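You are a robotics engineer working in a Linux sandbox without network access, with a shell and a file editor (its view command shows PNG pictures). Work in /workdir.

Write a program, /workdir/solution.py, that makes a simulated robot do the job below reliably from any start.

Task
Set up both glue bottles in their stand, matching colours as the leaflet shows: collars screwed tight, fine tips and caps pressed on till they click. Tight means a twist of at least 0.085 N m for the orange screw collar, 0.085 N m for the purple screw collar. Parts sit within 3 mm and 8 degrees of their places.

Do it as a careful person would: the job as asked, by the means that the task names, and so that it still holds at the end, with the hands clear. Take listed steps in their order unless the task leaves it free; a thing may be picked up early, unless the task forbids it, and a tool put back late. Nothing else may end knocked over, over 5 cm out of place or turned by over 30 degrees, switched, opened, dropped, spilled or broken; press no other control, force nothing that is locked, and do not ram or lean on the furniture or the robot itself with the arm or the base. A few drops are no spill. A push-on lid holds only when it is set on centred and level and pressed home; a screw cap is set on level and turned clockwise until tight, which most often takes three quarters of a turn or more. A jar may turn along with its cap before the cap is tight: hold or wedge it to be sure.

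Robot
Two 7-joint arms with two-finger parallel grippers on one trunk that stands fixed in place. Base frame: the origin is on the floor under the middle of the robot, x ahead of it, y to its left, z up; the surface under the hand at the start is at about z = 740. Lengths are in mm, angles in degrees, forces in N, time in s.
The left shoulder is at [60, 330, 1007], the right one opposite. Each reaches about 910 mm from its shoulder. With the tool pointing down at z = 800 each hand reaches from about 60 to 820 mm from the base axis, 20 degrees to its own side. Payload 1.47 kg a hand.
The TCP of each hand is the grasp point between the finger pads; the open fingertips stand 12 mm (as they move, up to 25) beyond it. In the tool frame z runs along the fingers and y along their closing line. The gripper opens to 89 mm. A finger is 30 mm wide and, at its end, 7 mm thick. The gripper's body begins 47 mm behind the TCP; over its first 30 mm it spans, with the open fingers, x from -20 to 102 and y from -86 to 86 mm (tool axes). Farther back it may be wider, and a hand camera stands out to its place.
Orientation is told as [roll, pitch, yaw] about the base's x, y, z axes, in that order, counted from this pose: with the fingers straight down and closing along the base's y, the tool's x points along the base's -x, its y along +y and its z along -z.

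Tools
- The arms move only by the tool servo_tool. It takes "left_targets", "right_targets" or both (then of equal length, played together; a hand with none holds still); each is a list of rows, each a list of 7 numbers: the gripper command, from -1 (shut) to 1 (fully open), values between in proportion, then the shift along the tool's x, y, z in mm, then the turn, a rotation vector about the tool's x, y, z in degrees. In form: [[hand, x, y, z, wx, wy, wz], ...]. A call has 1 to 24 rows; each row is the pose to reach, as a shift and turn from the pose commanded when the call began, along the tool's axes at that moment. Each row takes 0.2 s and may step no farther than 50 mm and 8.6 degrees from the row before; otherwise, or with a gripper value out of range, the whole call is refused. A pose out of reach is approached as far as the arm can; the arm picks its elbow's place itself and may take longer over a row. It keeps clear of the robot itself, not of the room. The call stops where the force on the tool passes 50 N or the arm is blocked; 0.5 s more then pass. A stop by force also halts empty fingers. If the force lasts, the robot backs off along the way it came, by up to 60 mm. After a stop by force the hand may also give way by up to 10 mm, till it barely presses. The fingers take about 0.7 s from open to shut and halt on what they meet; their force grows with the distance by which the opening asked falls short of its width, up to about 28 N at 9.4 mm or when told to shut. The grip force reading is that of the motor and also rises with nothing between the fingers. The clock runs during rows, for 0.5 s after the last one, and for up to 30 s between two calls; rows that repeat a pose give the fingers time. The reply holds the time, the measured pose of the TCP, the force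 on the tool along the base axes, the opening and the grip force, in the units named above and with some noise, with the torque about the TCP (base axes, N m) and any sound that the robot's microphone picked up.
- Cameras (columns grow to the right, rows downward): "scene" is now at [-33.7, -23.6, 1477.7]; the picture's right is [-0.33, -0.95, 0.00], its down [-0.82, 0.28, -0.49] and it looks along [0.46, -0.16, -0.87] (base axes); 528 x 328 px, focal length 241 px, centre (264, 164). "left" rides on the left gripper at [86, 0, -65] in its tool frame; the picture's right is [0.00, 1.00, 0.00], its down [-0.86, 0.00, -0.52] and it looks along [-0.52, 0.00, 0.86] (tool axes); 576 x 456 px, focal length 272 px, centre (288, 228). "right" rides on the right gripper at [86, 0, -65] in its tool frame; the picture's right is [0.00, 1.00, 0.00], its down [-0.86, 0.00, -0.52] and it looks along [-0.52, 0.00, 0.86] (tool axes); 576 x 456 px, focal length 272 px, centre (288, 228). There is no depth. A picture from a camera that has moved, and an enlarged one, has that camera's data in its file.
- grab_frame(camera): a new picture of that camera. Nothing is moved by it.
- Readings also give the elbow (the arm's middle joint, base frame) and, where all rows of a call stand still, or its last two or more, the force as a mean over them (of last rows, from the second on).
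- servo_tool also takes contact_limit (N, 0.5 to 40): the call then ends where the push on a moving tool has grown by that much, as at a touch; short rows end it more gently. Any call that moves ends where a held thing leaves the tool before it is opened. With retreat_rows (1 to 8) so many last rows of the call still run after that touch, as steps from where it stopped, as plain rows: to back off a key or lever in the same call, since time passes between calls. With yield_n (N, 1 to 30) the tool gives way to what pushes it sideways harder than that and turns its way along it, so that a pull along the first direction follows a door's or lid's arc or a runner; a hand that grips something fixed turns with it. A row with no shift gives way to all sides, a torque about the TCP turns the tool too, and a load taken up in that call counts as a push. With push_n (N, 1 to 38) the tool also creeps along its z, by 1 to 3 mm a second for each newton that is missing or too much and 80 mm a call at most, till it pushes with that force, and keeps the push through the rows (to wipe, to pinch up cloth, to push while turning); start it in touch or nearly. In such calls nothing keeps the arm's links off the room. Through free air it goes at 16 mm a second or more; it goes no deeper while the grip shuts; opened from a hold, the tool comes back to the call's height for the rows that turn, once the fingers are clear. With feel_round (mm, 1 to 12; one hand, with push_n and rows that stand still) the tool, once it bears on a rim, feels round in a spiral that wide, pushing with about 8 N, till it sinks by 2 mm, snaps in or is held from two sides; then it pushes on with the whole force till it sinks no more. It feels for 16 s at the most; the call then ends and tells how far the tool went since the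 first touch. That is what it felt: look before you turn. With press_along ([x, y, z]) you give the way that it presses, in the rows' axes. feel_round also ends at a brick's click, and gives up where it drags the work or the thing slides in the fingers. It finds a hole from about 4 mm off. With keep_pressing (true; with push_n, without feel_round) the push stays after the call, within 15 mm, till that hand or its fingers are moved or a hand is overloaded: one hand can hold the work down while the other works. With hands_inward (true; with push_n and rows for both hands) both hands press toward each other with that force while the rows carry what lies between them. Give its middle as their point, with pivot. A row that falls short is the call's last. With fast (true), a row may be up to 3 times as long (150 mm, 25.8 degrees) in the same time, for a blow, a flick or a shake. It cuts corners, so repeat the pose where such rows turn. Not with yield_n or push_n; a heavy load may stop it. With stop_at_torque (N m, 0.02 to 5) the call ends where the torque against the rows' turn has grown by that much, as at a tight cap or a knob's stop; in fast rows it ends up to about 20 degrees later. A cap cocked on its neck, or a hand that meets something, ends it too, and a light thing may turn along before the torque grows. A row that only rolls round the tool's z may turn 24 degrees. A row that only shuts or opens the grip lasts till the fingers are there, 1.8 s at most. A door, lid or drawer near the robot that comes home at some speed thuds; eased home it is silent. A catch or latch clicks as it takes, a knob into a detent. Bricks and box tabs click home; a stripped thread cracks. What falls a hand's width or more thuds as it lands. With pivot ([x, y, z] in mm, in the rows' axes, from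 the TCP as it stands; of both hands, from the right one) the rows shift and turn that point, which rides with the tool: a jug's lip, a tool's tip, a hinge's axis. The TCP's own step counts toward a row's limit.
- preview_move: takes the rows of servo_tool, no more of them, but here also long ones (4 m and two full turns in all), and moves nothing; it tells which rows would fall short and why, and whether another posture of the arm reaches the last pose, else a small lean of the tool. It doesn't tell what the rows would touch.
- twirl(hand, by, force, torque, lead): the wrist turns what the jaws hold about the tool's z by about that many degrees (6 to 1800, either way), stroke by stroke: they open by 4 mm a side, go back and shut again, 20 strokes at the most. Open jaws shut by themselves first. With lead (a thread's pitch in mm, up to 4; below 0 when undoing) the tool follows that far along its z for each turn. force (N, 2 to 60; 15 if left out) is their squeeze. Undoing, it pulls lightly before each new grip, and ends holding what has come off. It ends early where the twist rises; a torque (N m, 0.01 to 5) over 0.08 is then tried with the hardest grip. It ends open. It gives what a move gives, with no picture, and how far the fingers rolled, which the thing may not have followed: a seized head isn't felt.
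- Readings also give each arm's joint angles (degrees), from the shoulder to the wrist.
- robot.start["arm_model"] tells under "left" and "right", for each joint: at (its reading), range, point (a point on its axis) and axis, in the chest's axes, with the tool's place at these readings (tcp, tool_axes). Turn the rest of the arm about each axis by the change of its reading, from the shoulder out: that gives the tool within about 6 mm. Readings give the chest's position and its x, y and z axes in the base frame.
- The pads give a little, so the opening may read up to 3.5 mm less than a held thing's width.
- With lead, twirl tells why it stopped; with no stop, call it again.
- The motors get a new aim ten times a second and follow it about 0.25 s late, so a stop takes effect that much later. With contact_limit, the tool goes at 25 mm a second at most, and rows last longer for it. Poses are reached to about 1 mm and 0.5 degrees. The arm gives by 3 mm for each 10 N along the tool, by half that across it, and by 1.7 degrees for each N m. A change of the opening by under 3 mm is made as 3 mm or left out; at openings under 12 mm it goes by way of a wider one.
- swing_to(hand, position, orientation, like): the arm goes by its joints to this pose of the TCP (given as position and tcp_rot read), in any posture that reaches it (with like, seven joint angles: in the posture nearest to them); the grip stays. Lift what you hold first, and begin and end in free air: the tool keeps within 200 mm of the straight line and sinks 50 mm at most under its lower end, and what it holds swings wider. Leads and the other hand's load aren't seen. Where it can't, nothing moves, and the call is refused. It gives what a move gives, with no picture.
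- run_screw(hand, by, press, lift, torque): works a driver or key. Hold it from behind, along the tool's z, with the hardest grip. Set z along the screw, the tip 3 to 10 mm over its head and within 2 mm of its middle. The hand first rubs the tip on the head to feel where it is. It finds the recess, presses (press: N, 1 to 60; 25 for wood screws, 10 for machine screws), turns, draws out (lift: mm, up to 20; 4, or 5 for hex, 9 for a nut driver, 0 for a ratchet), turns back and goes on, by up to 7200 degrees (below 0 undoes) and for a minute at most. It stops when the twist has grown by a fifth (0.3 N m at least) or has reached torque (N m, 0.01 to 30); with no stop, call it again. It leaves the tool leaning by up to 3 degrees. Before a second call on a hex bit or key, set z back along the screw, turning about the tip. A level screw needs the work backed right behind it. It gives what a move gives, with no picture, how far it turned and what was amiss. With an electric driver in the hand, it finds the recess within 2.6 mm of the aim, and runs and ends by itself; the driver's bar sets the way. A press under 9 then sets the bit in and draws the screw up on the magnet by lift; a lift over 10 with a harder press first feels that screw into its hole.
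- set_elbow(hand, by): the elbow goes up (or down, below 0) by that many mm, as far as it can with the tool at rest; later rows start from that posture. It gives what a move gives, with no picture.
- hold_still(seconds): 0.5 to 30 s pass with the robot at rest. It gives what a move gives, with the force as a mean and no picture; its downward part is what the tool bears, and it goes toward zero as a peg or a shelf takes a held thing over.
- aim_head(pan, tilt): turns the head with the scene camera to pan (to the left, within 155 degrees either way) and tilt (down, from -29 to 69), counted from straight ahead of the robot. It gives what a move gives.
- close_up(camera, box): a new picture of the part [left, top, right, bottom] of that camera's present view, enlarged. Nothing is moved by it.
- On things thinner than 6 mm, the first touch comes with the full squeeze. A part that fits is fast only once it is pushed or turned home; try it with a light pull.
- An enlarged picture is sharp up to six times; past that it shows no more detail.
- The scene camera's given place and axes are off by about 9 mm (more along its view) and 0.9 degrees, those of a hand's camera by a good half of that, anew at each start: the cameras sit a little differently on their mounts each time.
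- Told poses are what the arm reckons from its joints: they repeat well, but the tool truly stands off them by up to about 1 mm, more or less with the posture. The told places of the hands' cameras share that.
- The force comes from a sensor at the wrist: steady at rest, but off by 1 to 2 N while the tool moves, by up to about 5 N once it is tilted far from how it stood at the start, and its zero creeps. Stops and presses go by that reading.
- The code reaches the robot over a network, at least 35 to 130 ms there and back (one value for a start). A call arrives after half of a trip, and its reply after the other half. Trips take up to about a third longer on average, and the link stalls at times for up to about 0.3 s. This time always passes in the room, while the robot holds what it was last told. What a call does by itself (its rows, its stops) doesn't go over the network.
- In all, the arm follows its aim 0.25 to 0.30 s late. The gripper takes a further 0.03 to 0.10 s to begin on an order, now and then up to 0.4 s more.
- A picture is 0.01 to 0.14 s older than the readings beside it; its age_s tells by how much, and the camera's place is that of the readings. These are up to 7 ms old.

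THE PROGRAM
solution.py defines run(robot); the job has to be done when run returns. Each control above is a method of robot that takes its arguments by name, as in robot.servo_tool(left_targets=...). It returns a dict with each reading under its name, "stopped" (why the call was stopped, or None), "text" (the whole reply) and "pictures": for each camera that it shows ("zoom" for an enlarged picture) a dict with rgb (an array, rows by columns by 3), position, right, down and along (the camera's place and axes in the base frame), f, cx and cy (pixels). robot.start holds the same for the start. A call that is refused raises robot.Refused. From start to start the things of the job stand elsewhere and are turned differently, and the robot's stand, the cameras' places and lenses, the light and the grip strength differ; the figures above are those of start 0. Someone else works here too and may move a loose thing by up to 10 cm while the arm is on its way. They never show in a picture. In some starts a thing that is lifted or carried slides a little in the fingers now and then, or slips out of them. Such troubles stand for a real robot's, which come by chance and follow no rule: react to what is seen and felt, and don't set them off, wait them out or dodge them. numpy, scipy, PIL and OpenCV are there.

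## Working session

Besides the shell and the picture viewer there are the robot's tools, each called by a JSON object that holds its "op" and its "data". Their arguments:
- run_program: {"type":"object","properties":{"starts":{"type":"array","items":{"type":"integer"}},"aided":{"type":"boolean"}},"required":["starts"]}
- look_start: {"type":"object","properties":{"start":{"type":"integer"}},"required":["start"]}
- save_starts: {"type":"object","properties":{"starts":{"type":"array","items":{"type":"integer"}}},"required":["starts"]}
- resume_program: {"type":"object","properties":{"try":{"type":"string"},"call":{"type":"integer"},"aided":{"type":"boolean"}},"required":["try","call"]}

Start 0 reads:
time: 0.0
left_position: [462.7, 10.7, 1054.6]
left_tcp_rot: [0.0, 0.0, 0.0]
left_ft_force: [0.0, 0.0, 0.0]
left_torque: [0.0, 0.0, 0.0]
left_finger_gap: 88.8
left_gripper_force: 0.2
left_joint angles: [28.8, 7.0, 10.4, 94.3, -1.3, 78.9, -140.6]
left_elbow: [131.1, 279.9, 1291.7]
right_position: [458.6, -465.4, 1001.8]
right_tcp_rot: [0.1, 0.2, 0.1]
right_ft_force: [0.0, 0.0, 0.0]
right_torque: [0.0, 0.0, 0.0]
right_finger_gap: 88.8
right_gripper_force: 0.1
right_joint angles: [-65.8, -14.5, 42.9, 122.1, 10.5, 69.2, 152.3]
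right_elbow: [77.9, -282.1, 1300.2]
chest position: [0.0, -0.1, 1007.0]
chest axes: [[1.0, 0.0004, 0.0], [-0.0004, 1.0, 0.0], [0.0, 0.0, 1.0]]
head pan, tilt: [-19.0, 60.6]
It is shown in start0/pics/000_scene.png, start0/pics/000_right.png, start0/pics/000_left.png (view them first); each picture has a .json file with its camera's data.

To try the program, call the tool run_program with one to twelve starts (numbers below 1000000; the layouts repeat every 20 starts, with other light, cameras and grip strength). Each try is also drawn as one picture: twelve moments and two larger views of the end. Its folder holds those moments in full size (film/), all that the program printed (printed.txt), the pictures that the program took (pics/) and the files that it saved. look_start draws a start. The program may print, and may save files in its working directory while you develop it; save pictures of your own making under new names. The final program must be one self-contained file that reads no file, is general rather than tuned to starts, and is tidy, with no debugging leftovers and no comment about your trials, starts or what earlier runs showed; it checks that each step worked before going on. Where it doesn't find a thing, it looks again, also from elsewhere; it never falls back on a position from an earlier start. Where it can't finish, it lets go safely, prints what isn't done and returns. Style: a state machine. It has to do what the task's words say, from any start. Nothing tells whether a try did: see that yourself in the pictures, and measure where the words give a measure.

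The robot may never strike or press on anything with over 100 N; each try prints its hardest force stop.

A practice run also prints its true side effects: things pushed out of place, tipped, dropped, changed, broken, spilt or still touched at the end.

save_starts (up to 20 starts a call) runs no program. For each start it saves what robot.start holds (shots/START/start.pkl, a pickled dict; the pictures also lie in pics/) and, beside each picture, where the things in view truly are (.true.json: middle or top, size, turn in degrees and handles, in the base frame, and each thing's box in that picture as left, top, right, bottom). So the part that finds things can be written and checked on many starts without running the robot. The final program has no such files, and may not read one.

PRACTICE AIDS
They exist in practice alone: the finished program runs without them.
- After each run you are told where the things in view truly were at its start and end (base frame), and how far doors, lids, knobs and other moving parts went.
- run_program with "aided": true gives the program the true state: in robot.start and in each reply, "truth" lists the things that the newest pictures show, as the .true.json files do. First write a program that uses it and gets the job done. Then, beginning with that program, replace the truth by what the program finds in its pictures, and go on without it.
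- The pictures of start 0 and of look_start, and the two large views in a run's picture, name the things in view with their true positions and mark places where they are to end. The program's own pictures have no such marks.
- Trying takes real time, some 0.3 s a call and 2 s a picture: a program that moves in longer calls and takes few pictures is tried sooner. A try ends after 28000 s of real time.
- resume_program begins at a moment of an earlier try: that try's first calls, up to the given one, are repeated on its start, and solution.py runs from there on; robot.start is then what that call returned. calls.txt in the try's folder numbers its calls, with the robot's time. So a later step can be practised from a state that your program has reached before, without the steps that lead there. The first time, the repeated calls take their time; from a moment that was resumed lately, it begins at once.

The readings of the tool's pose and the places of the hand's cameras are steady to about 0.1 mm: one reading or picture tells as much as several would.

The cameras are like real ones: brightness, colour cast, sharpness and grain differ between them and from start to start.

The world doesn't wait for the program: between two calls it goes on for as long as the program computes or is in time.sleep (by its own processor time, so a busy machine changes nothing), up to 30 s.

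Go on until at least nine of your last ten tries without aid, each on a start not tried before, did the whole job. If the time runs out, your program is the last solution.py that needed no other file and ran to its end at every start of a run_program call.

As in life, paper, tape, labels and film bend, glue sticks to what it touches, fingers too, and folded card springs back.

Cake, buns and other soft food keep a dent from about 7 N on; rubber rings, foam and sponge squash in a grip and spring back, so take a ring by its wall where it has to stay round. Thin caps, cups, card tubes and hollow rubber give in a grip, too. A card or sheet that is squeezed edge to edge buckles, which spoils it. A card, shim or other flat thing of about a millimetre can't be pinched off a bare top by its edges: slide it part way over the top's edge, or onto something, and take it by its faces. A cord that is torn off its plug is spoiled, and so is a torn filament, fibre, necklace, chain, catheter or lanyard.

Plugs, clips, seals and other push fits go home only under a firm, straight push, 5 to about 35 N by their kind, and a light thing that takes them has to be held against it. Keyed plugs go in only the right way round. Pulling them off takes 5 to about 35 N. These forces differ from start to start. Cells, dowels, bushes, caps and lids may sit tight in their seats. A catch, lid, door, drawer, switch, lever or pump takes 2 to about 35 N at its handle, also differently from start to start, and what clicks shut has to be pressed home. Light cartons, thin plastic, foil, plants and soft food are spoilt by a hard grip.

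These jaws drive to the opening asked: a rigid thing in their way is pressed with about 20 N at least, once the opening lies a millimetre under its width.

```bash
cd /workdir; ls -laR . | head -50; cat start0/pics/*.json; nproc; free -g; python3 -c "import cv2, numpy, scipy; print(cv2.__version__, numpy.__version__, scipy.__version__)"
```

```text
.:
total 16
drwxr-xr-x  4 agent agent 4096 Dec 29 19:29 .
drwxr-xr-x 22 root  root  4096 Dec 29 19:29 ..
drwxr-xr-x  2 agent agent 4096 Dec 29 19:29 pics
drwxr-xr-x  3 agent agent 4096 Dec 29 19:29 start0

./pics:
total 8
drwxr-xr-x 2 agent agent 4096 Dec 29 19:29 .
drwxr-xr-x 4 agent agent 4096 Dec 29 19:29 ..

./start0:
total 12
drwxr-xr-x 3 agent agent 4096 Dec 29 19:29 .
drwxr-xr-x 4 agent agent 4096 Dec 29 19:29 ..
drwxr-xr-x 2 agent agent 4096 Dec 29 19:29 pics

./start0/pics:
total 1032
drwxr-xr-x 2 agent agent   4096 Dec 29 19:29 .
drwxr-xr-x 3 agent agent   4096 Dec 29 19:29 ..
-rw-r--r-- 1 agent agent    191 Jan  1  1970 000_left.json
-rw-r--r-- 1 agent agent 329011 Jan  1  1970 000_left.png
-rw-r--r-- 1 agent agent    193 Jan  1  1970 000_right.json
-rw-r--r-- 1 agent agent 382933 Jan  1  1970 000_right.png
-rw-r--r-- 1 agent agent    197 Jan  1  1970 000_scene.json
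-rw-r--r-- 1 agent agent 316224 Jan  1  1970 000_scene.png
{"position": [376.2, 9.9, 1119.9], "right": [0.0005, 1.0, 0.0011], "down": [0.8558, -0.0011, 0.5174], "along": [0.5174, 0.0007, -0.8558], "f": 271.6, "cx": 288.0, "cy": 228.0, "age_s": 0.038}{"position": [371.8, -466.1, 1067.0], "right": [-0.0005, 1.0, 0.0023], "down": [0.8572, -0.0009, 0.515], "along": [0.515, 0.0022, -0.8572], "f": 271.6, "cx": 288.0, "cy": 228.0, "age_s": 0.025}{"position": [-33.7, -23.6, 1477.7], "right": [-0.3256, -0.9455, 0.0], "down": [-0.8239, 0.2837, -0.4906], "along": [0.4638, -0.1597, -0.8714], "f": 240.6, "cx": 264.0, "cy": 164.0, "age_s": 0.016}2
               total        used        free      shared  buff/cache   available
Mem:               3           0           3           0           0           3
Swap:              0           0           0
4.12.0 2.3.5 1.16.1
```

View /workdir/start0/pics/000_scene.png

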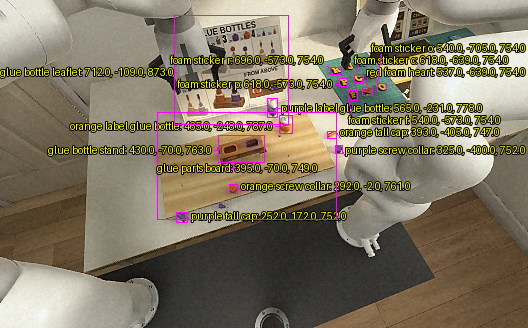

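View /workdir/start0/pics/000_right.png

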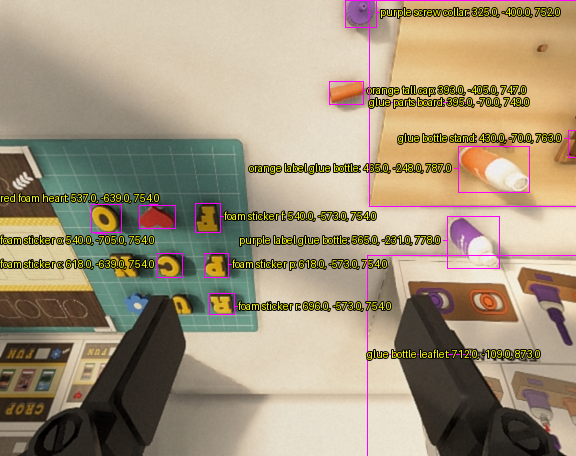

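View /workdir/start0/pics/000_left.png

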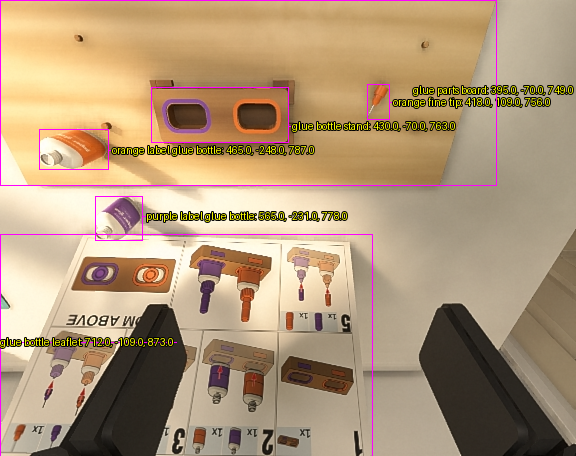

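{"op": "save_starts", "data": {"starts": [0,1,2,3,4,5,6,7,8,9,10,11,12,13,14,15,16,17,18,19]}}

```text
shots/0: start.pkl, pics/000_scene.true.json, pics/000_right.true.json, pics/000_left.true.json
shots/1: start.pkl, pics/000_scene.true.json, pics/000_right.true.json, pics/000_left.true.json
shots/2: start.pkl, pics/000_scene.true.json, pics/000_right.true.json, pics/000_left.true.json
shots/3: start.pkl, pics/000_scene.true.json, pics/000_right.true.json, pics/000_left.true.json
shots/4: start.pkl, pics/000_scene.true.json, pics/000_right.true.json, pics/000_left.true.json
shots/5: start.pkl, pics/000_scene.true.json, pics/000_right.true.json, pics/000_left.true.json
shots/6: start.pkl, pics/000_scene.true.json, pics/000_right.true.json, pics/000_left.true.json
shots/7: start.pkl, pics/000_scene.true.json, pics/000_right.true.json, pics/000_left.true.json
shots/8: start.pkl, pics/000_scene.true.json, pics/000_right.true.json, pics/000_left.true.json
shots/9: start.pkl, pics/000_scene.true.json, pics/000_right.true.json, pics/000_left.true.json
shots/10: start.pkl, pics/000_scene.true.json, pics/000_right.true.json, pics/000_left.true.json
shots/11: start.pkl, pics/000_scene.true.json, pics/000_right.true.json, pics/000_left.true.json
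shots/12: start.pkl, pics/000_scene.true.json, pics/000_right.true.json, pics/000_left.true.json
shots/13: start.pkl, pics/000_scene.true.json, pics/000_right.true.json, pics/000_left.true.json
shots/14: start.pkl, pics/000_scene.true.json, pics/000_right.true.json, pics/000_left.true.json
shots/15: start.pkl, pics/000_scene.true.json, pics/000_right.true.json, pics/000_left.true.json
shots/16: start.pkl, pics/000_scene.true.json, pics/000_right.true.json, pics/000_left.true.json
shots/17: start.pkl, pics/000_scene.true.json, pics/000_right.true.json, pics/000_left.true.json
shots/18: start.pkl, pics/000_scene.true.json, pics/000_right.true.json, pics/000_left.true.json
shots/19: start.pkl, pics/000_scene.true.json, pics/000_right.true.json, pics/000_left.true.json
```

{"op": "look_start", "data": {"start": 1}}

```text
time: 0.0
left_position: [389.8, 39.2, 1098.3]
left_tcp_rot: [0.0, 0.0, 0.1]
left_ft_force: [0.0, 0.0, 0.0]
left_torque: [0.0, 0.0, 0.0]
left_finger_gap: 88.9
left_gripper_force: 0.0
left_joint angles: [33.1, -7.3, 7.7, 103.3, 0.9, 83.9, -139.3]
left_elbow: [68.0, 316.1, 1303.9]
right_position: [476.0, -428.7, 1021.4]
right_tcp_rot: [0.0, 0.0, 0.1]
right_ft_force: [0.0, 0.0, 0.0]
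right_torque: [0.0, 0.0, 0.0]
right_finger_gap: 88.9
right_gripper_force: 0.0
right_joint angles: [-75.4, -18.2, 55.0, 117.9, 15.5, 73.4, 153.6]
right_elbow: [86.1, -257.9, 1294.9]
chest position: [0.2, 0.1, 1007.0]
chest axes: [[1.0, 0.0004, 0.0], [-0.0004, 1.0, 0.0], [0.0, 0.0, 1.0]]
head pan, tilt: [-11.4, 56.1]
pictures: runs/002_start1/pics/000_scene.png, runs/002_start1/pics/000_right.png, runs/002_start1/pics/000_left.png
```

```bash
cd /workdir; ls shots/0 shots/0/pics; cat shots/0/pics/000_scene.true.json; echo; cat shots/0/pics/000_left.true.json; python3 -c "
import pickle
d=pickle.load(open('shots/0/start.pkl','rb'))
for k,v in d.items():
    if k=='pictures':
        for c,p in v.items(): print(c,{a:(b if a!='rgb' else b.shape) for a,b in p.items()})
    else: print(k,repr(v))
"
```

```text
shots/0:
pics
start.pkl

shots/0/pics:
000_left.json
000_left.png
000_left.true.json
000_right.json
000_right.png
000_right.true.json
000_scene.json
000_scene.png
000_scene.true.json
{"time_s": 0.0, "things": [{"name": "orange label glue bottle", "centre": [465.0, -248.0, 787.0], "size": [42.0, 25.0, 77.0], "yaw": -125.0, "tilt": 0, "foot_top_z": [749.0, 826.0], "box": [279, 115, 292, 133]}, {"name": "purple label glue bottle", "centre": [565.0, -231.0, 778.0], "size": [42.0, 25.0, 77.0], "yaw": -159.0, "tilt": 0, "foot_top_z": [740.0, 817.0], "box": [267, 98, 277, 117]}, {"name": "orange screw collar", "centre": [292.0, -2.0, 761.0], "size": [25.0, 25.0, 24.0], "yaw": -7.0, "tilt": 0, "foot_top_z": [749.0, 773.0], "box": [229, 184, 237, 193]}, {"name": "orange fine tip", "centre": [418.0, 109.0, 756.0], "size": [14.0, 14.0, 37.0], "yaw": 68.0, "tilt": 90, "foot_top_z": [747.0, 764.0]}, {"name": "orange tall cap", "centre": [393.0, -405.0, 747.0], "size": [15.0, 15.0, 33.0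], "yaw": 104.0, "tilt": 90, "foot_top_z": [740.0, 755.0], "box": [327, 131, 336, 138]}, {"name": "purple screw collar", "centre": [325.0, -400.0, 752.0], "size": [25.0, 25.0, 24.0], "yaw": -55.0, "tilt": 0, "foot_top_z": [740.0, 764.0], "box": [335, 145, 342, 153]}, {"name": "purple tall cap", "centre": [252.0, 172.0, 752.0], "size": [15.0, 15.0, 33.0], "yaw": 112.0, "tilt": 109, "foot_top_z": [737.0, 767.0], "box": [176, 212, 187, 222]}, {"name": "foam sticker f", "centre": [540.0, -573.0, 754.0], "size": [29.0, 40.0, 7.0], "yaw": -90.0, "tilt": 0, "foot_top_z": [751.0, 758.0], "box": [348, 90, 357, 100]}, {"name": "glue bottle stand", "centre": [430.0, -70.0, 763.0], "size": [150.0, 56.0, 28.0], "yaw": -90.0, "tilt": 0, "foot_top_z": [749.0, 777.0], "box": [218, 135, 264, 162]}, {"name": "red foam heart", "centre": [537.0, -639.0, 754.0], "size": [44.0, 31.0, 6.0], "yaw": -90.0, "tilt": 0, "foot_top_z": [751.0, 758.0], "box": [362, 87, 372, 95]}, {"name": "foam sticker p", "centre": [618.0, -573.0, 754.0], "size": [31.0, 40.0, 7.0], "yaw": -90.0, "tilt": 0, "foot_top_z": [751.0, 758.0], "box": [339, 78, 347, 86]}, {"name": "glue parts board", "centre": [395.0, -70.0, 749.0], "size": [580.0, 260.0, 18.0], "yaw": -90.0, "tilt": 0, "foot_top_z": [740.0, 758.0], "box": [157, 112, 336, 219]}, {"name": "foam sticker c", "centre": [618.0, -639.0, 754.0], "size": [33.0, 40.0, 7.0], "yaw": -90.0, "tilt": 0, "foot_top_z": [751.0, 758.0], "box": [354, 75, 363, 82]}, {"name": "foam sticker o", "centre": [540.0, -705.0, 754.0], "size": [33.0, 40.0, 7.0], "yaw": -90.0, "tilt": 0, "foot_top_z": [751.0, 758.0], "box": [377, 83, 386, 91]}, {"name": "glue bottle leaflet", "centre": [712.0, -109.0, 873.0], "size": [420.0, 193.0, 265.0], "yaw": -92.0, "tilt": 0, "foot_top_z": [740.0, 1005.0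], "box": [174, 15, 288, 124]}, {"name": "foam sticker r", "centre": [696.0, -573.0, 754.0], "size": [33.0, 40.0, 7.0], "yaw": -90.0, "tilt": 0, "foot_top_z": [751.0, 758.0], "box": [330, 67, 341, 74]}]}
{"time_s": 0.0, "things": [{"name": "orange label glue bottle", "centre": [465.0, -248.0, 787.0], "size": [42.0, 25.0, 77.0], "yaw": -125.0, "tilt": 0, "foot_top_z": [749.0, 826.0], "box": [39, 129, 108, 169]}, {"name": "purple label glue bottle", "centre": [565.0, -231.0, 778.0], "size": [42.0, 25.0, 77.0], "yaw": -159.0, "tilt": 0, "foot_top_z": [740.0, 817.0], "box": [95, 196, 142, 240]}, {"name": "orange screw collar", "centre": [292.0, -2.0, 761.0], "size": [25.0, 25.0, 24.0], "yaw": -7.0, "tilt": 0, "foot_top_z": [749.0, 773.0]}, {"name": "orange fine tip", "centre": [418.0, 109.0, 756.0], "size": [14.0, 14.0, 37.0], "yaw": 68.0, "tilt": 90, "foot_top_z": [747.0, 764.0], "box": [367, 84, 389, 119]}, {"name": "orange tall cap", "centre": [393.0, -405.0, 747.0], "size": [15.0, 15.0, 33.0], "yaw": 104.0, "tilt": 90, "foot_top_z": [740.0, 755.0]}, {"name": "purple screw collar", "centre": [325.0, -400.0, 752.0], "size": [25.0, 25.0, 24.0], "yaw": -55.0, "tilt": 0, "foot_top_z": [740.0, 764.0]}, {"name": "purple tall cap", "centre": [252.0, 172.0, 752.0], "size": [15.0, 15.0, 33.0], "yaw": 112.0, "tilt": 109, "foot_top_z": [737.0, 767.0]}, {"name": "foam sticker f", "centre": [540.0, -573.0, 754.0], "size": [29.0, 40.0, 7.0], "yaw": -90.0, "tilt": 0, "foot_top_z": [751.0, 758.0]}, {"name": "glue bottle stand", "centre": [430.0, -70.0, 763.0], "size": [150.0, 56.0, 28.0], "yaw": -90.0, "tilt": 0, "foot_top_z": [749.0, 777.0], "box": [151, 87, 288, 142]}, {"name": "red foam heart", "centre": [537.0, -639.0, 754.0], "size": [44.0, 31.0, 6.0], "yaw": -90.0, "tilt": 0, "foot_top_z":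 [751.0, 758.0]}, {"name": "foam sticker p", "centre": [618.0, -573.0, 754.0], "size": [31.0, 40.0, 7.0], "yaw": -90.0, "tilt": 0, "foot_top_z": [751.0, 758.0]}, {"name": "glue parts board", "centre": [395.0, -70.0, 749.0], "size": [580.0, 260.0, 18.0], "yaw": -90.0, "tilt": 0, "foot_top_z": [740.0, 758.0], "box": [0, 0, 496, 185]}, {"name": "foam sticker c", "centre": [618.0, -639.0, 754.0], "size": [33.0, 40.0, 7.0], "yaw": -90.0, "tilt": 0, "foot_top_z": [751.0, 758.0]}, {"name": "foam sticker o", "centre": [540.0, -705.0, 754.0], "size": [33.0, 40.0, 7.0], "yaw": -90.0, "tilt": 0, "foot_top_z": [751.0, 758.0]}, {"name": "glue bottle leaflet", "centre": [712.0, -109.0, 873.0], "size": [420.0, 193.0, 265.0], "yaw": -92.0, "tilt": 0, "foot_top_z": [740.0, 1005.0], "box": [0, 234, 372, 456]}, {"name": "foam sticker r", "centre": [696.0, -573.0, 754.0], "size": [33.0, 40.0, 7.0], "yaw": -90.0, "tilt": 0, "foot_top_z": [751.0, 758.0]}]}stopped None
text 'time: 0.0\nleft_position: [462.7, 10.7, 1054.6]\nleft_tcp_rot: [0.0, 0.0, 0.0]\nleft_ft_force: [0.0, 0.0, 0.0]\nleft_torque: [0.0, 0.0, 0.0]\nleft_finger_gap: 88.8\nleft_gripper_force: 0.2\nleft_joint angles: [28.8, 7.0, 10.4, 94.3, -1.3, 78.9, -140.6]\nleft_elbow: [131.1, 279.9, 1291.7]\nright_position: [458.6, -465.4, 1001.8]\nright_tcp_rot: [0.1, 0.2, 0.1]\nright_ft_force: [0.0, 0.0, 0.0]\nright_torque: [0.0, 0.0, 0.0]\nright_finger_gap: 88.8\nright_gripper_force: 0.1\nright_joint angles: [-65.8, -14.5, 42.9, 122.1, 10.5, 69.2, 152.3]\nright_elbow: [77.9, -282.1, 1300.2]\nchest position: [0.0, -0.1, 1007.0]\nchest axes: [[1.0, 0.0004, 0.0], [-0.0004, 1.0, 0.0], [0.0, 0.0, 1.0]]\nhead pan, tilt: [-19.0, 60.6]'
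time 0.0
left_position [462.7, 10.7, 1054.6]
left_tcp_rot [0.0, 0.0, 0.0]
left_ft_force [0.0, 0.0, 0.0]
left_torque [0.0, 0.0, 0.0]
left_finger_gap 88.8
left_gripper_force 0.2
left_joint angles [28.8, 7.0, 10.4, 94.3, -1.3, 78.9, -140.6]
left_elbow [131.1, 279.9, 1291.7]
right_position [458.6, -465.4, 1001.8]
right_tcp_rot [0.1, 0.2, 0.1]
right_ft_force [0.0, 0.0, 0.0]
right_torque [0.0, 0.0, 0.0]
right_finger_gap 88.8
right_gripper_force 0.1
right_joint angles [-65.8, -14.5, 42.9, 122.1, 10.5, 69.2, 152.3]
right_elbow [77.9, -282.1, 1300.2]
chest position [0.0, -0.1, 1007.0]
chest axes [[1.0, 0.0004, 0.0], [-0.0004, 1.0, 0.0], [0.0, 0.0, 1.0]]
head pan, tilt [-19.0, 60.6]
scene {'position': array([ -33.7,  -23.6, 1477.7]), 'right': array([-0.3256, -0.9455,  0.    ]), 'down': array([-0.8239,  0.2837, -0.4906]), 'along': array([ 0.4638, -0.1597, -0.8714]), 'f': 240.6, 'cx': 264.0, 'cy': 164.0, 'age_s': 0.016, 'rgb': (328, 528, 3)}
right {'position': array([ 371.8, -466.1, 1067. ]), 'right': array([-5.0e-04,  1.0e+00,  2.3e-03]), 'down': array([ 0.8572, -0.0009,  0.515 ]), 'along': array([ 0.515 ,  0.0022, -0.8572]), 'f': 271.6, 'cx': 288.0, 'cy': 228.0, 'age_s': 0.025, 'rgb': (456, 576, 3)}
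left {'position': array([ 376.2,    9.9, 1119.9]), 'right': array([5.0e-04, 1.0e+00, 1.1e-03]), 'down': array([ 0.8558, -0.0011,  0.5174]), 'along': array([ 5.174e-01,  7.000e-04, -8.558e-01]), 'f': 271.6, 'cx': 288.0, 'cy': 228.0, 'age_s': 0.038, 'rgb': (456, 576, 3)}
arm_model {'left': {'at': [28.82, 6.98, 10.37, 94.27, -1.3, 78.88, -140.62], 'range': [[-175.0, 175.0], [-116.0, 118.0], [-175.0, 175.0], [-3.0, 181.0], [-175.0, 175.0], [-95.0, 178.0], [-175.0, 175.0]], 'point': [[60.0, 330.0, 0.0], [60.0, 330.0, 0.0], [91.2, 312.8, 290.8], [131.5, 279.9, 284.6], [404.0, 58.6, 294.5], [404.0, 58.6, 294.5], [462.8, 10.4, 197.5]], 'axis': [[0.0, 0.0, -1.0], [0.482, 0.8762, 0.0], [-0.1064, 0.0586, -0.9926], [0.6307, 0.7758, -0.0219], [-0.7587, 0.6222, 0.193], [0.6342, 0.7732, 0.0005], [-0.0002, -0.0004, 1.0]], 'slides': [False, False, False, False, False, False, False], 'tcp': [462.9, 10.5, 47.7], 'tool_axes': [[-1.0, -0.0003, -0.0002], [-0.0003, 1.0, 0.0004], [0.0002, 0.0004, -1.0]]}, 'right': {'at': [-65.79, -14.52, 42.88, 122.05, 10.54, 69.2, 152.27], 'range': [[-175.0, 175.0], [-116.0, 118.0], [-175.0, 175.0], [-3.0, 181.0], [-175.0, 175.0], [-95.0, 178.0], [-175.0, 175.0]], 'point': [[60.0, -330.0, 0.0], [60.0, -330.0, 0.0], [29.9, -263.0, 283.6], [77.7, -282.3, 293.3], [391.7, -430.8, 241.8], [391.7, -430.8, 241.8], [458.8, -465.9, 144.6]], 'axis': [[0.0, 0.0, 1.0], [0.9121, 0.41, 0.0], [-0.1028, 0.2287, 0.968], [0.3983, 0.9012, -0.1706], [0.8271, -0.4333, -0.358], [0.4641, 0.8858, 0.0001], [-0.0027, 0.0015, -1.0]], 'slides': [False, False, False, False, False, False, False], 'tcp': [458.4, -465.7, -5.2], 'tool_axes': [[-1.0, -0.0013, 0.0027], [-0.0013, 1.0, 0.0015], [-0.0027, 0.0015, -1.0]]}}
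```

View /workdir/runs/002_start1/pics/000_scene.png

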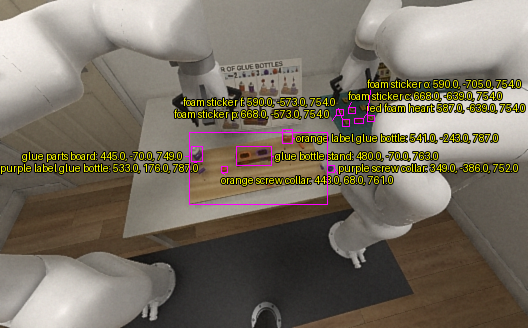

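View /workdir/runs/002_start1/pics/000_left.png

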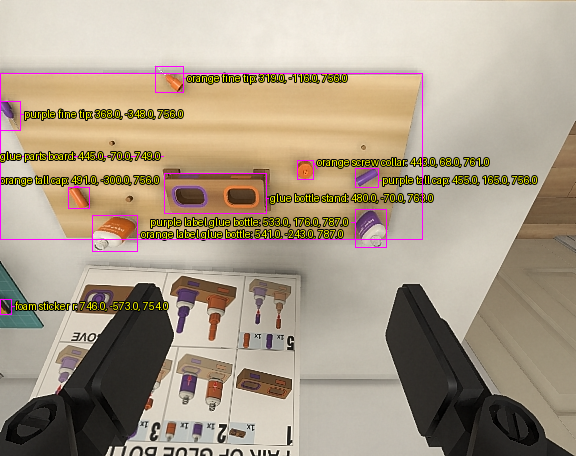

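```bash
cd /workdir; cat > tab.py <<'E'
import json,pickle
for s in range(20):
    th={}
    for c in ['scene','left','right']:
        for t in json.load(open(f'shots/{s}/pics/000_{c}.true.json'))['things']:
            th[t['name']]=t
    d=pickle.load(open(f'shots/{s}/start.pkl','rb'))
    print('==',s,d['left_position'],d['right_position'],d['head pan, tilt'],d['chest position'], d['pictures']['left']['f'],d['pictures']['right']['f'],d['pictures']['scene']['f'])
    for n in sorted(th):
        if 'foam' in n: continue
        t=th[n]
        print('  ',n,t['centre'],t['yaw'],t['tilt'],t['foot_top_z'], t['size'] if s==0 or 'glue' not in n and 'orange' not in n and 'purple' not in n else '', {k:v for k,v in t.items() if k not in('name','centre','yaw','tilt','foot_top_z','size','box')} or '')
E
python3 tab.py
```

```text
== 0 [462.7, 10.7, 1054.6] [458.6, -465.4, 1001.8] [-19.0, 60.6] [0.0, -0.1, 1007.0] 271.6 271.6 240.6
   glue bottle leaflet [712.0, -109.0, 873.0] -92.0 0 [740.0, 1005.0] [420.0, 193.0, 265.0] 
   glue bottle stand [430.0, -70.0, 763.0] -90.0 0 [749.0, 777.0] [150.0, 56.0, 28.0] 
   glue parts board [395.0, -70.0, 749.0] -90.0 0 [740.0, 758.0] [580.0, 260.0, 18.0] 
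   orange fine tip [418.0, 109.0, 756.0] 68.0 90 [747.0, 764.0] [14.0, 14.0, 37.0] 
   orange label glue bottle [465.0, -248.0, 787.0] -125.0 0 [749.0, 826.0] [42.0, 25.0, 77.0] 
   orange screw collar [292.0, -2.0, 761.0] -7.0 0 [749.0, 773.0] [25.0, 25.0, 24.0] 
   orange tall cap [393.0, -405.0, 747.0] 104.0 90 [740.0, 755.0] [15.0, 15.0, 33.0] 
   purple label glue bottle [565.0, -231.0, 778.0] -159.0 0 [740.0, 817.0] [42.0, 25.0, 77.0] 
   purple screw collar [325.0, -400.0, 752.0] -55.0 0 [740.0, 764.0] [25.0, 25.0, 24.0] 
   purple tall cap [252.0, 172.0, 752.0] 112.0 109 [737.0, 767.0] [15.0, 15.0, 33.0] 
== 1 [389.8, 39.2, 1098.3] [476.0, -428.7, 1021.4] [-11.4, 56.1] [0.2, 0.1, 1007.0] 271.6 271.6 196.7
   glue bottle stand [480.0, -70.0, 763.0] -90.0 0 [749.0, 777.0]  
   glue parts board [445.0, -70.0, 749.0] -90.0 0 [740.0, 758.0]  
   orange fine tip [319.0, -116.0, 756.0] -131.0 90 [749.0, 763.0]  
   orange label glue bottle [541.0, -243.0, 787.0] -106.0 0 [749.0, 826.0]  
   orange screw collar [443.0, 68.0, 761.0] 45.0 0 [749.0, 773.0]  
   orange tall cap [491.0, -300.0, 756.0] -167.0 90 [749.0, 764.0]  
   purple fine tip [368.0, -348.0, 756.0] 10.0 90 [749.0, 763.0]  
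   purple label glue bottle [533.0, 176.0, 787.0] -34.0 0 [749.0, 826.0]  
   purple screw collar [349.0, -386.0, 752.0] -125.0 0 [740.0, 764.0]  
   purple tall cap [455.0, 165.0, 756.0] 117.0 90 [749.0, 764.0]  
== 2 [374.9, 112.8, 1099.1] [390.1, -248.9, 1059.7] [11.1, 58.0] [-0.0, -0.0, 1007.0] 271.6 271.6 263.4
   glue bottle leaflet [687.0, -38.0, 873.0] -101.0 0 [740.0, 1005.0]  
   glue bottle stand [430.0, 80.0, 763.0] -90.0 0 [749.0, 777.0]  
   glue parts board [395.0, 80.0, 749.0] -90.0 0 [740.0, 758.0]  
   orange fine tip [321.0, 331.0, 756.0] -164.0 90 [749.0, 763.0]  
   orange label glue bottle [493.0, -208.0, 787.0] -176.0 0 [749.0, 826.0]  
   orange screw collar [322.0, -49.0, 761.0] -166.0 0 [749.0, 773.0]  
   orange tall cap [361.0, -237.0, 747.0] -106.0 90 [740.0, 755.0]  
   purple fine tip [288.0, 45.0, 756.0] 137.0 90 [749.0, 763.0]  
   purple label glue bottle [500.0, 273.0, 787.0] 51.0 0 [749.0, 826.0]  
   purple screw collar [420.0, -97.0, 761.0] -144.0 0 [749.0, 773.0]  
   purple tall cap [271.0, 327.0, 756.0] -90.0 90 [749.0, 764.0]  
== 3 [454.4, 227.2, 1028.8] [425.7, -182.1, 1054.4] [7.8, 56.0] [-0.1, 0.2, 1006.9] 271.6 271.6 261.2
   glue bottle leaflet [755.0, 30.0, 873.0] -95.0 0 [740.0, 1005.0]  
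   glue bottle stand [480.0, -20.0, 763.0] -90.0 0 [749.0, 777.0]  
   glue parts board [445.0, -20.0, 749.0] -90.0 0 [740.0, 758.0]  
   orange fine tip [472.0, 245.0, 756.0] -103.0 90 [749.0, 763.0]  
   orange label glue bottle [592.0, -84.0, 778.0] -103.0 0 [740.0, 817.0]  
   orange screw collar [416.0, 336.0, 752.0] 57.0 0 [740.0, 764.0]  
   orange tall cap [446.0, -143.0, 756.0] -78.0 90 [749.0, 764.0]  
   purple fine tip [342.0, -112.0, 756.0] 16.0 90 [749.0, 763.0]  
   purple label glue bottle [563.0, 252.0, 787.0] 65.0 0 [749.0, 826.0]  
   purple screw collar [406.0, -218.0, 761.0] 69.0 0 [749.0, 773.0]  
   purple tall cap [373.0, 168.0, 756.0] -96.0 90 [749.0, 764.0]  
== 4 [453.3, 94.1, 1049.9] [389.4, -250.2, 1099.5] [5.2, 58.8] [0.1, 0.1, 1006.8] 271.6 271.6 220.6
   glue bottle leaflet [754.0, -104.0, 873.0] -98.0 0 [740.0, 1005.0]  
   glue bottle stand [480.0, -20.0, 763.0] -90.0 0 [749.0, 777.0]  
   glue parts board [445.0, -20.0, 749.0] -90.0 0 [740.0, 758.0]  
   orange fine tip [481.0, 245.0, 756.0] -61.0 90 [749.0, 763.0]  
   orange label glue bottle [614.0, -222.0, 762.0] -102.0 73 [739.0, 785.0]  
   orange screw collar [322.0, 6.0, 761.0] -142.0 0 [749.0, 773.0]  
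   orange tall cap [465.0, -143.0, 756.0] 20.0 90 [749.0, 764.0]  
   purple fine tip [345.0, -225.0, 756.0] -5.0 90 [749.0, 763.0]  
   purple label glue bottle [550.0, -65.0, 787.0] -126.0 0 [749.0, 826.0]  
   purple screw collar [294.0, -52.0, 752.0] -41.0 0 [740.0, 764.0]  
   purple tall cap [424.0, 153.0, 756.0] 33.0 90 [749.0, 764.0]  
== 5 [442.9, 297.8, 1032.2] [389.8, -39.5, 1086.0] [10.7, 53.3] [0.2, -0.1, 1007.2] 271.6 271.6 219.6
   glue bottle leaflet [805.0, 210.0, 873.0] -86.0 0 [740.0, 1005.0]  
   glue bottle stand [530.0, 130.0, 763.0] -90.0 0 [749.0, 777.0]  
   glue parts board [495.0, 130.0, 749.0] -90.0 0 [740.0, 758.0]  
   orange fine tip [548.0, 261.0, 756.0] -18.0 90 [747.0, 764.0]  
   orange label glue bottle [674.0, 76.0, 752.0] 103.0 90 [739.0, 766.0]  
   orange screw collar [369.0, 295.0, 761.0] 117.0 0 [749.0, 773.0]  
   orange tall cap [402.0, -64.0, 756.0] -89.0 90 [747.0, 765.0]  
   purple fine tip [499.0, 278.0, 756.0] -58.0 90 [747.0, 764.0]  
   purple label glue bottle [664.0, 196.0, 752.0] 88.0 90 [739.0, 766.0]  
   purple screw collar [393.0, 226.0, 761.0] -26.0 0 [749.0, 773.0]  
   purple tall cap [345.0, 191.0, 747.0] 168.0 90 [737.0, 758.0]  
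== 6 [460.7, 271.6, 1025.8] [364.1, -142.3, 1087.8] [13.5, 54.4] [0.0, 0.0, 1007.0] 271.6 271.6 262.9
   glue bottle stand [530.0, 130.0, 763.0] -90.0 0 [749.0, 777.0]  
   glue parts board [495.0, 130.0, 749.0] -90.0 0 [740.0, 758.0]  
   orange fine tip [395.0, 377.0, 756.0] -48.0 90 [749.0, 763.0]  
   orange label glue bottle [641.0, -72.0, 778.0] -98.0 0 [740.0, 817.0]  
   orange screw collar [399.0, 304.0, 761.0] -143.0 0 [749.0, 773.0]  
   orange tall cap [407.0, -97.0, 756.0] 34.0 90 [749.0, 764.0]  
   purple fine tip [376.0, -106.0, 756.0] -61.0 90 [749.0, 763.0]  
   purple label glue bottle [568.0, 409.0, 787.0] 75.0 0 [749.0, 826.0]  
   purple screw collar [448.0, -222.0, 752.0] 64.0 0 [740.0, 764.0]  
   purple tall cap [386.0, 176.0, 756.0] 41.0 90 [749.0, 764.0]  
== 7 [369.1, 131.3, 1082.9] [426.9, -179.0, 1073.3] [8.6, 57.8] [0.0, -0.0, 1007.1] 271.6 271.6 230.9
   glue bottle leaflet [703.0, 230.0, 873.0] -89.0 0 [740.0, 1005.0]  
   glue bottle stand [430.0, 130.0, 763.0] -90.0 0 [749.0, 777.0]  
   glue parts board [395.0, 130.0, 749.0] -90.0 0 [740.0, 758.0]  
   orange fine tip [261.0, 262.0, 749.0] -156.0 82 [737.0, 760.0]  
   orange label glue bottle [497.0, -62.0, 787.0] 85.0 0 [749.0, 826.0]  
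   orange screw collar [290.0, 110.0, 761.0] 39.0 0 [749.0, 773.0]  
   orange tall cap [315.0, -186.0, 747.0] -133.0 90 [740.0, 755.0]  
   purple fine tip [299.0, -15.0, 756.0] -78.0 90 [747.0, 764.0]  
   purple label glue bottle [513.0, 360.0, 787.0] 2.0 0 [749.0, 826.0]  
   purple screw collar [292.0, -129.0, 761.0] -46.0 0 [749.0, 773.0]  
   purple tall cap [343.0, 348.0, 756.0] -25.0 90 [747.0, 765.0]  
== 8 [452.4, 99.3, 1011.3] [413.1, -208.9, 1090.6] [8.4, 59.2] [0.1, 0.0, 1006.9] 271.6 271.6 235.4
   glue bottle leaflet [689.0, -12.0, 873.0] -99.0 0 [740.0, 1005.0]  
   glue bottle stand [430.0, 80.0, 763.0] -90.0 0 [749.0, 777.0]  
   glue parts board [395.0, 80.0, 749.0] -90.0 0 [740.0, 758.0]  
   orange fine tip [328.0, 304.0, 756.0] 26.0 90 [747.0, 764.0]  
   orange label glue bottle [521.0, -84.0, 787.0] -59.0 0 [749.0, 826.0]  
   orange screw collar [229.0, 5.0, 752.0] 74.0 0 [740.0, 764.0]  
   orange tall cap [355.0, -111.0, 756.0] -75.0 90 [747.0, 765.0]  
   purple fine tip [320.0, -177.0, 756.0] 16.0 90 [747.0, 764.0]  
   purple label glue bottle [562.0, 255.0, 778.0] -89.0 0 [740.0, 817.0]  
   purple screw collar [294.0, 12.0, 761.0] 119.0 0 [749.0, 773.0]  
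   purple tall cap [266.0, 232.0, 756.0] 57.0 90 [747.0, 765.0]  
== 9 [418.7, 197.3, 1089.1] [431.3, -168.7, 1062.9] [-4.5, 52.8] [-0.1, -0.0, 1007.2] 271.6 271.6 229.0
   glue bottle stand [580.0, 30.0, 763.0] -90.0 0 [749.0, 777.0]  
   glue parts board [545.0, 30.0, 749.0] -90.0 0 [740.0, 758.0]  
   orange fine tip [583.0, 315.0, 756.0] -38.0 90 [747.0, 764.0]  
   orange label glue bottle [601.0, -169.0, 787.0] -123.0 0 [749.0, 826.0]  
   orange screw collar [462.0, 296.0, 761.0] -36.0 0 [749.0, 773.0]  
   orange tall cap [554.0, -240.0, 756.0] -15.0 90 [747.0, 765.0]  
   purple fine tip [425.0, -67.0, 756.0] -52.0 90 [747.0, 764.0]  
   purple label glue bottle [670.0, -91.0, 787.0] 11.0 0 [749.0, 826.0]  
   purple screw collar [511.0, -250.0, 761.0] 60.0 0 [749.0, 773.0]  
   purple tall cap [477.0, 232.0, 756.0] -91.0 90 [747.0, 765.0]  
== 10 [385.0, 68.8, 1069.1] [388.2, -252.0, 1097.5] [-5.4, 56.0] [-0.0, 0.1, 1007.0] 271.6 271.6 199.0
   glue bottle stand [530.0, 30.0, 763.0] -90.0 0 [749.0, 777.0]  
   glue parts board [495.0, 30.0, 749.0] -90.0 0 [740.0, 758.0]  
   orange fine tip [405.0, 161.0, 756.0] -131.0 90 [749.0, 763.0]  
   orange label glue bottle [578.0, -176.0, 787.0] 60.0 0 [749.0, 826.0]  
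   orange screw collar [372.0, 84.0, 761.0] -143.0 0 [749.0, 773.0]  
   orange tall cap [495.0, -132.0, 756.0] 80.0 90 [749.0, 764.0]  
   purple fine tip [424.0, -263.0, 749.0] -138.0 81 [737.0, 761.0]  
   purple label glue bottle [603.0, 227.0, 787.0] 150.0 0 [749.0, 826.0]  
   purple screw collar [498.0, -174.0, 761.0] -136.0 0 [749.0, 773.0]  
   purple tall cap [394.0, 287.0, 756.0] 73.0 90 [749.0, 764.0]  
== 11 [386.0, 255.6, 1056.4] [449.7, -109.5, 994.3] [5.0, 56.1] [0.1, -0.0, 1007.1] 271.6 271.6 228.2
   glue bottle leaflet [770.0, 32.0, 873.0] -105.0 0 [740.0, 1005.0]  
   glue bottle stand [480.0, 80.0, 763.0] -90.0 0 [749.0, 777.0]  
   glue parts board [445.0, 80.0, 749.0] -90.0 0 [740.0, 758.0]  
   orange fine tip [324.0, 272.0, 756.0] 139.0 90 [749.0, 763.0]  
   orange label glue bottle [567.0, 76.0, 787.0] -60.0 0 [749.0, 826.0]  
   orange screw collar [456.0, 346.0, 761.0] -23.0 0 [749.0, 773.0]  
   orange tall cap [359.0, -75.0, 756.0] 102.0 90 [749.0, 764.0]  
   purple fine tip [439.0, -112.0, 756.0] -2.0 90 [749.0, 763.0]  
   purple label glue bottle [567.0, 232.0, 787.0] -1.0 0 [749.0, 826.0]  
   purple screw collar [337.0, -208.0, 761.0] 13.0 0 [749.0, 773.0]  
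   purple tall cap [337.0, 154.0, 756.0] 124.0 90 [749.0, 764.0]  
== 12 [445.6, 125.0, 1002.4] [403.2, -282.0, 1102.9] [-3.4, 55.4] [0.1, -0.0, 1007.1] 271.6 271.6 230.4
   glue bottle leaflet [790.0, 39.0, 873.0] -87.0 0 [740.0, 1005.0]  
   glue bottle stand [530.0, -20.0, 763.0] -90.0 0 [749.0, 777.0]  
   glue parts board [495.0, -20.0, 749.0] -90.0 0 [740.0, 758.0]  
   orange fine tip [453.0, 258.0, 756.0] -49.0 90 [747.0, 764.0]  
   orange label glue bottle [646.0, 2.0, 778.0] 79.0 0 [740.0, 817.0]  
   orange screw collar [509.0, -183.0, 761.0] -11.0 0 [749.0, 773.0]  
   orange tall cap [330.0, -40.0, 747.0] -51.0 90 [737.0, 758.0]  
   purple fine tip [447.0, -208.0, 756.0] -35.0 90 [747.0, 764.0]  
   purple label glue bottle [624.0, 78.0, 787.0] 24.0 0 [749.0, 826.0]  
   purple screw collar [406.0, -196.0, 761.0] -131.0 0 [749.0, 773.0]  
   purple tall cap [381.0, 217.0, 756.0] 13.0 90 [747.0, 765.0]  
== 13 [439.2, 145.3, 1038.5] [398.7, -235.0, 1056.6] [-1.1, 58.4] [0.1, -0.0, 1007.0] 271.6 271.6 267.7
   glue bottle leaflet [708.0, 41.0, 873.0] -93.0 0 [740.0, 1005.0]  
   glue bottle stand [430.0, 30.0, 763.0] -90.0 0 [749.0, 777.0]  
   glue parts board [395.0, 30.0, 749.0] -90.0 0 [740.0, 758.0]  
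   orange fine tip [260.0, 161.0, 756.0] -173.0 90 [749.0, 763.0]  
   orange label glue bottle [505.0, -230.0, 787.0] -38.0 0 [749.0, 826.0]  
   orange screw collar [399.0, 369.0, 752.0] 177.0 0 [740.0, 764.0]  
   orange tall cap [316.0, -96.0, 756.0] 104.0 90 [749.0, 764.0]  
   purple fine tip [400.0, -170.0, 756.0] 108.0 90 [749.0, 763.0]  
   purple label glue bottle [561.0, -83.0, 778.0] -61.0 0 [740.0, 817.0]  
   purple screw collar [341.0, -319.0, 752.0] -151.0 0 [740.0, 764.0]  
   purple tall cap [318.0, 288.0, 756.0] 26.0 90 [749.0, 764.0]  
== 14 [435.6, 155.9, 1031.4] [419.2, -195.9, 1058.3] [-1.3, 52.7] [0.0, 0.2, 1007.0] 271.6 271.6 244.1
   glue bottle stand [580.0, -20.0, 763.0] -90.0 0 [749.0, 777.0]  
   glue parts board [545.0, -20.0, 749.0] -90.0 0 [740.0, 758.0]  
   orange fine tip [560.0, 184.0, 756.0] -155.0 90 [749.0, 763.0]  
   orange label glue bottle [652.0, -135.0, 787.0] 18.0 0 [749.0, 826.0]  
   orange screw collar [454.0, 174.0, 761.0] 88.0 0 [749.0, 773.0]  
   orange tall cap [511.0, -222.0, 756.0] 78.0 90 [749.0, 764.0]  
   purple fine tip [398.0, 150.0, 748.0] 180.0 115 [734.0, 762.0]  
   purple label glue bottle [662.0, 125.0, 787.0] 154.0 0 [749.0, 826.0]  
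   purple screw collar [403.0, -162.0, 756.0] -59.0 27 [738.0, 775.0]  
   purple tall cap [432.0, 72.0, 756.0] -154.0 90 [749.0, 764.0]  
== 15 [433.6, 417.8, 1043.8] [457.9, -70.4, 1031.7] [18.0, 57.4] [0.0, 0.1, 1007.2] 271.6 271.6 217.1
   glue bottle leaflet [718.0, 233.0, 873.0] -91.0 0 [740.0, 1005.0]  
   glue bottle stand [480.0, 130.0, 763.0] -90.0 0 [749.0, 777.0]  
   glue parts board [445.0, 130.0, 749.0] -90.0 0 [740.0, 758.0]  
   orange fine tip [333.0, 394.0, 756.0] 15.0 90 [749.0, 763.0]  
   orange label glue bottle [546.0, 145.0, 787.0] -23.0 0 [749.0, 826.0]  
   orange screw collar [438.0, 345.0, 761.0] -14.0 0 [749.0, 773.0]  
   orange tall cap [251.0, 153.0, 747.0] 152.0 90 [739.0, 756.0]  
   purple fine tip [417.0, -121.0, 756.0] -16.0 90 [749.0, 763.0]  
   purple label glue bottle [545.0, 211.0, 787.0] 108.0 0 [749.0, 826.0]  
   purple screw collar [347.0, -22.0, 761.0] -161.0 0 [749.0, 773.0]  
   purple tall cap [371.0, 340.0, 756.0] 28.0 90 [749.0, 764.0]  
== 16 [413.1, 208.2, 1084.5] [379.3, -98.3, 1086.6] [2.0, 57.2] [0.1, -0.1, 1007.0] 271.6 271.6 202.4
   glue bottle stand [480.0, 30.0, 763.0] -90.0 0 [749.0, 777.0]  
   glue parts board [445.0, 30.0, 749.0] -90.0 0 [740.0, 758.0]  
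   orange fine tip [432.0, 288.0, 756.0] -23.0 90 [749.0, 763.0]  
   orange label glue bottle [570.0, -69.0, 787.0] -134.0 0 [749.0, 826.0]  
   orange screw collar [440.0, 231.0, 761.0] -37.0 0 [749.0, 773.0]  
   orange tall cap [356.0, -202.0, 756.0] 9.0 90 [749.0, 764.0]  
   purple fine tip [445.0, 188.0, 756.0] -129.0 90 [749.0, 763.0]  
   purple label glue bottle [529.0, 302.0, 787.0] -174.0 0 [749.0, 826.0]  
   purple screw collar [301.0, 46.0, 756.0] -74.0 24 [739.0, 773.0]  
   purple tall cap [363.0, 297.0, 756.0] -42.0 90 [749.0, 764.0]  
== 17 [433.9, 162.6, 1004.7] [355.8, -163.7, 1102.3] [3.5, 52.3] [0.1, 0.0, 1007.0] 271.6 271.6 215.4
   glue bottle stand [580.0, -20.0, 763.0] -90.0 0 [749.0, 777.0]  
   glue parts board [545.0, -20.0, 749.0] -90.0 0 [740.0, 758.0]  
   orange fine tip [395.0, -29.0, 745.0] 176.0 102 [731.0, 758.0]  
   orange label glue bottle [658.0, -60.0, 787.0] 180.0 0 [749.0, 826.0]  
   orange screw collar [455.0, 114.0, 761.0] 178.0 0 [749.0, 773.0]  
   orange tall cap [424.0, -242.0, 756.0] 50.0 90 [747.0, 765.0]  
   purple fine tip [533.0, 145.0, 756.0] 73.0 90 [747.0, 764.0]  
   purple label glue bottle [650.0, 296.0, 778.0] 63.0 0 [740.0, 817.0]  
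   purple screw collar [400.0, -131.0, 752.0] 70.0 0 [740.0, 764.0]  
   purple tall cap [461.0, 254.0, 756.0] -70.0 90 [747.0, 765.0]  
== 18 [436.6, 153.9, 1019.2] [594.7, -232.1, 993.8] [11.5, 53.6] [0.0, -0.1, 1006.8] 271.6 271.6 196.2
   glue bottle leaflet [813.0, 63.0, 873.0] -98.0 0 [740.0, 1005.0]  
   glue bottle stand [530.0, 30.0, 763.0] -90.0 0 [749.0, 777.0]  
   glue parts board [495.0, 30.0, 749.0] -90.0 0 [740.0, 758.0]  
   orange fine tip [432.0, 341.0, 747.0] -105.0 90 [740.0, 754.0]  
   orange label glue bottle [594.0, -106.0, 787.0] 133.0 0 [749.0, 826.0]  
   orange screw collar [375.0, 39.0, 761.0] 86.0 0 [749.0, 773.0]  
   orange tall cap [404.0, -108.0, 756.0] -20.0 90 [747.0, 765.0]  
   purple fine tip [362.0, 102.0, 749.0] 114.0 82 [737.0, 761.0]  
   purple label glue bottle [600.0, 242.0, 787.0] 2.0 0 [749.0, 826.0]  
   purple screw collar [527.0, -145.0, 761.0] 172.0 0 [749.0, 773.0]  
   purple tall cap [439.0, 179.0, 756.0] -70.0 90 [747.0, 765.0]  
== 19 [462.6, 1.7, 1100.3] [429.7, -392.9, 1093.1] [-8.9, 60.1] [0.1, -0.0, 1007.1] 271.6 271.6 257.5
   glue bottle leaflet [674.0, -12.0, 873.0] -97.0 0 [740.0, 1005.0]  
   glue bottle stand [430.0, -20.0, 763.0] -90.0 0 [749.0, 777.0]  
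   glue parts board [395.0, -20.0, 749.0] -90.0 0 [740.0, 758.0]  
   orange fine tip [413.0, 232.0, 756.0] -160.0 90 [749.0, 763.0]  
   orange label glue bottle [509.0, -158.0, 787.0] 162.0 0 [749.0, 826.0]  
   orange screw collar [282.0, -20.0, 761.0] 29.0 0 [749.0, 773.0]  
   orange tall cap [213.0, -149.0, 747.0] 141.0 90 [737.0, 758.0]  
   purple fine tip [397.0, -335.0, 747.0] 168.0 90 [740.0, 754.0]  
   purple label glue bottle [506.0, 115.0, 787.0] -29.0 0 [749.0, 826.0]  
   purple screw collar [278.0, -135.0, 761.0] 66.0 0 [749.0, 773.0]  
   purple tall cap [411.0, 164.0, 756.0] 1.0 90 [749.0, 764.0]  
```

```bash
cd /workdir; mkdir -p v; cat > mont.py <<'E'
import pickle, numpy as np, cv2
for cam in ['scene','left','right']:
  for k in range(0,20,10 if cam=='scene' else 10):
    ims=[]
    for s in range(k,k+10):
        d=pickle.load(open(f'shots/{s}/start.pkl','rb'))
        im=d['pictures'][cam]['rgb'][...,::-1].copy()
        cv2.putText(im,str(s),(5,20),0,0.7,(0,255,0),2)
        ims.append(im)
    ims+= [np.zeros_like(ims[0])]*2
    M=np.vstack([np.hstack(ims[i:i+3]) for i in range(0,12,3)])
    cv2.imwrite(f'v/{cam}_{k}.png',M)
E
python3 mont.py
cat > solution.py <<'E'
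import numpy as np
def run(robot):
    print(robot.start.get('truth'))
    r=robot.aim_head(pan=-8,tilt=40)
    print(r['text'], r.keys())
    r=robot.grab_frame(camera='scene')
    print(r['text'], r.keys())
    r=robot.close_up(camera='left',box=[0,230,380,456])
    print(r['text'], r.keys())
    print({k:v for k,v in r['pictures']['zoom'].items() if k!='rgb'}, r['pictures']['zoom']['rgb'].shape)
    r=robot.close_up(camera='left',box=[150,70,300,150])
    print({k:v for k,v in r['pictures']['zoom'].items() if k!='rgb'}, r['pictures']['zoom']['rgb'].shape)
    r=robot.close_up(camera='left',box=[350,70,410,130])
    print({k:v for k,v in r['pictures']['zoom'].items() if k!='rgb'}, r['pictures']['zoom']['rgb'].shape)
    r=robot.close_up(camera='left',box=[25,100,121,196])
    r=robot.close_up(camera='right',box=[310,0,410,110])
    rows=[[1,0,30*(i+1),0,0,0,0] for i in range(8)]
    r=robot.servo_tool(left_targets=rows)
    print(r['text'], r.keys(), r['pictures'].keys())
    r=robot.close_up(camera='scene',box=[170,80,370,280])
    print({k:v for k,v in r['pictures']['zoom'].items() if k!='rgb'}, r['pictures']['zoom']['rgb'].shape)
E
```

```text
(no output)
```

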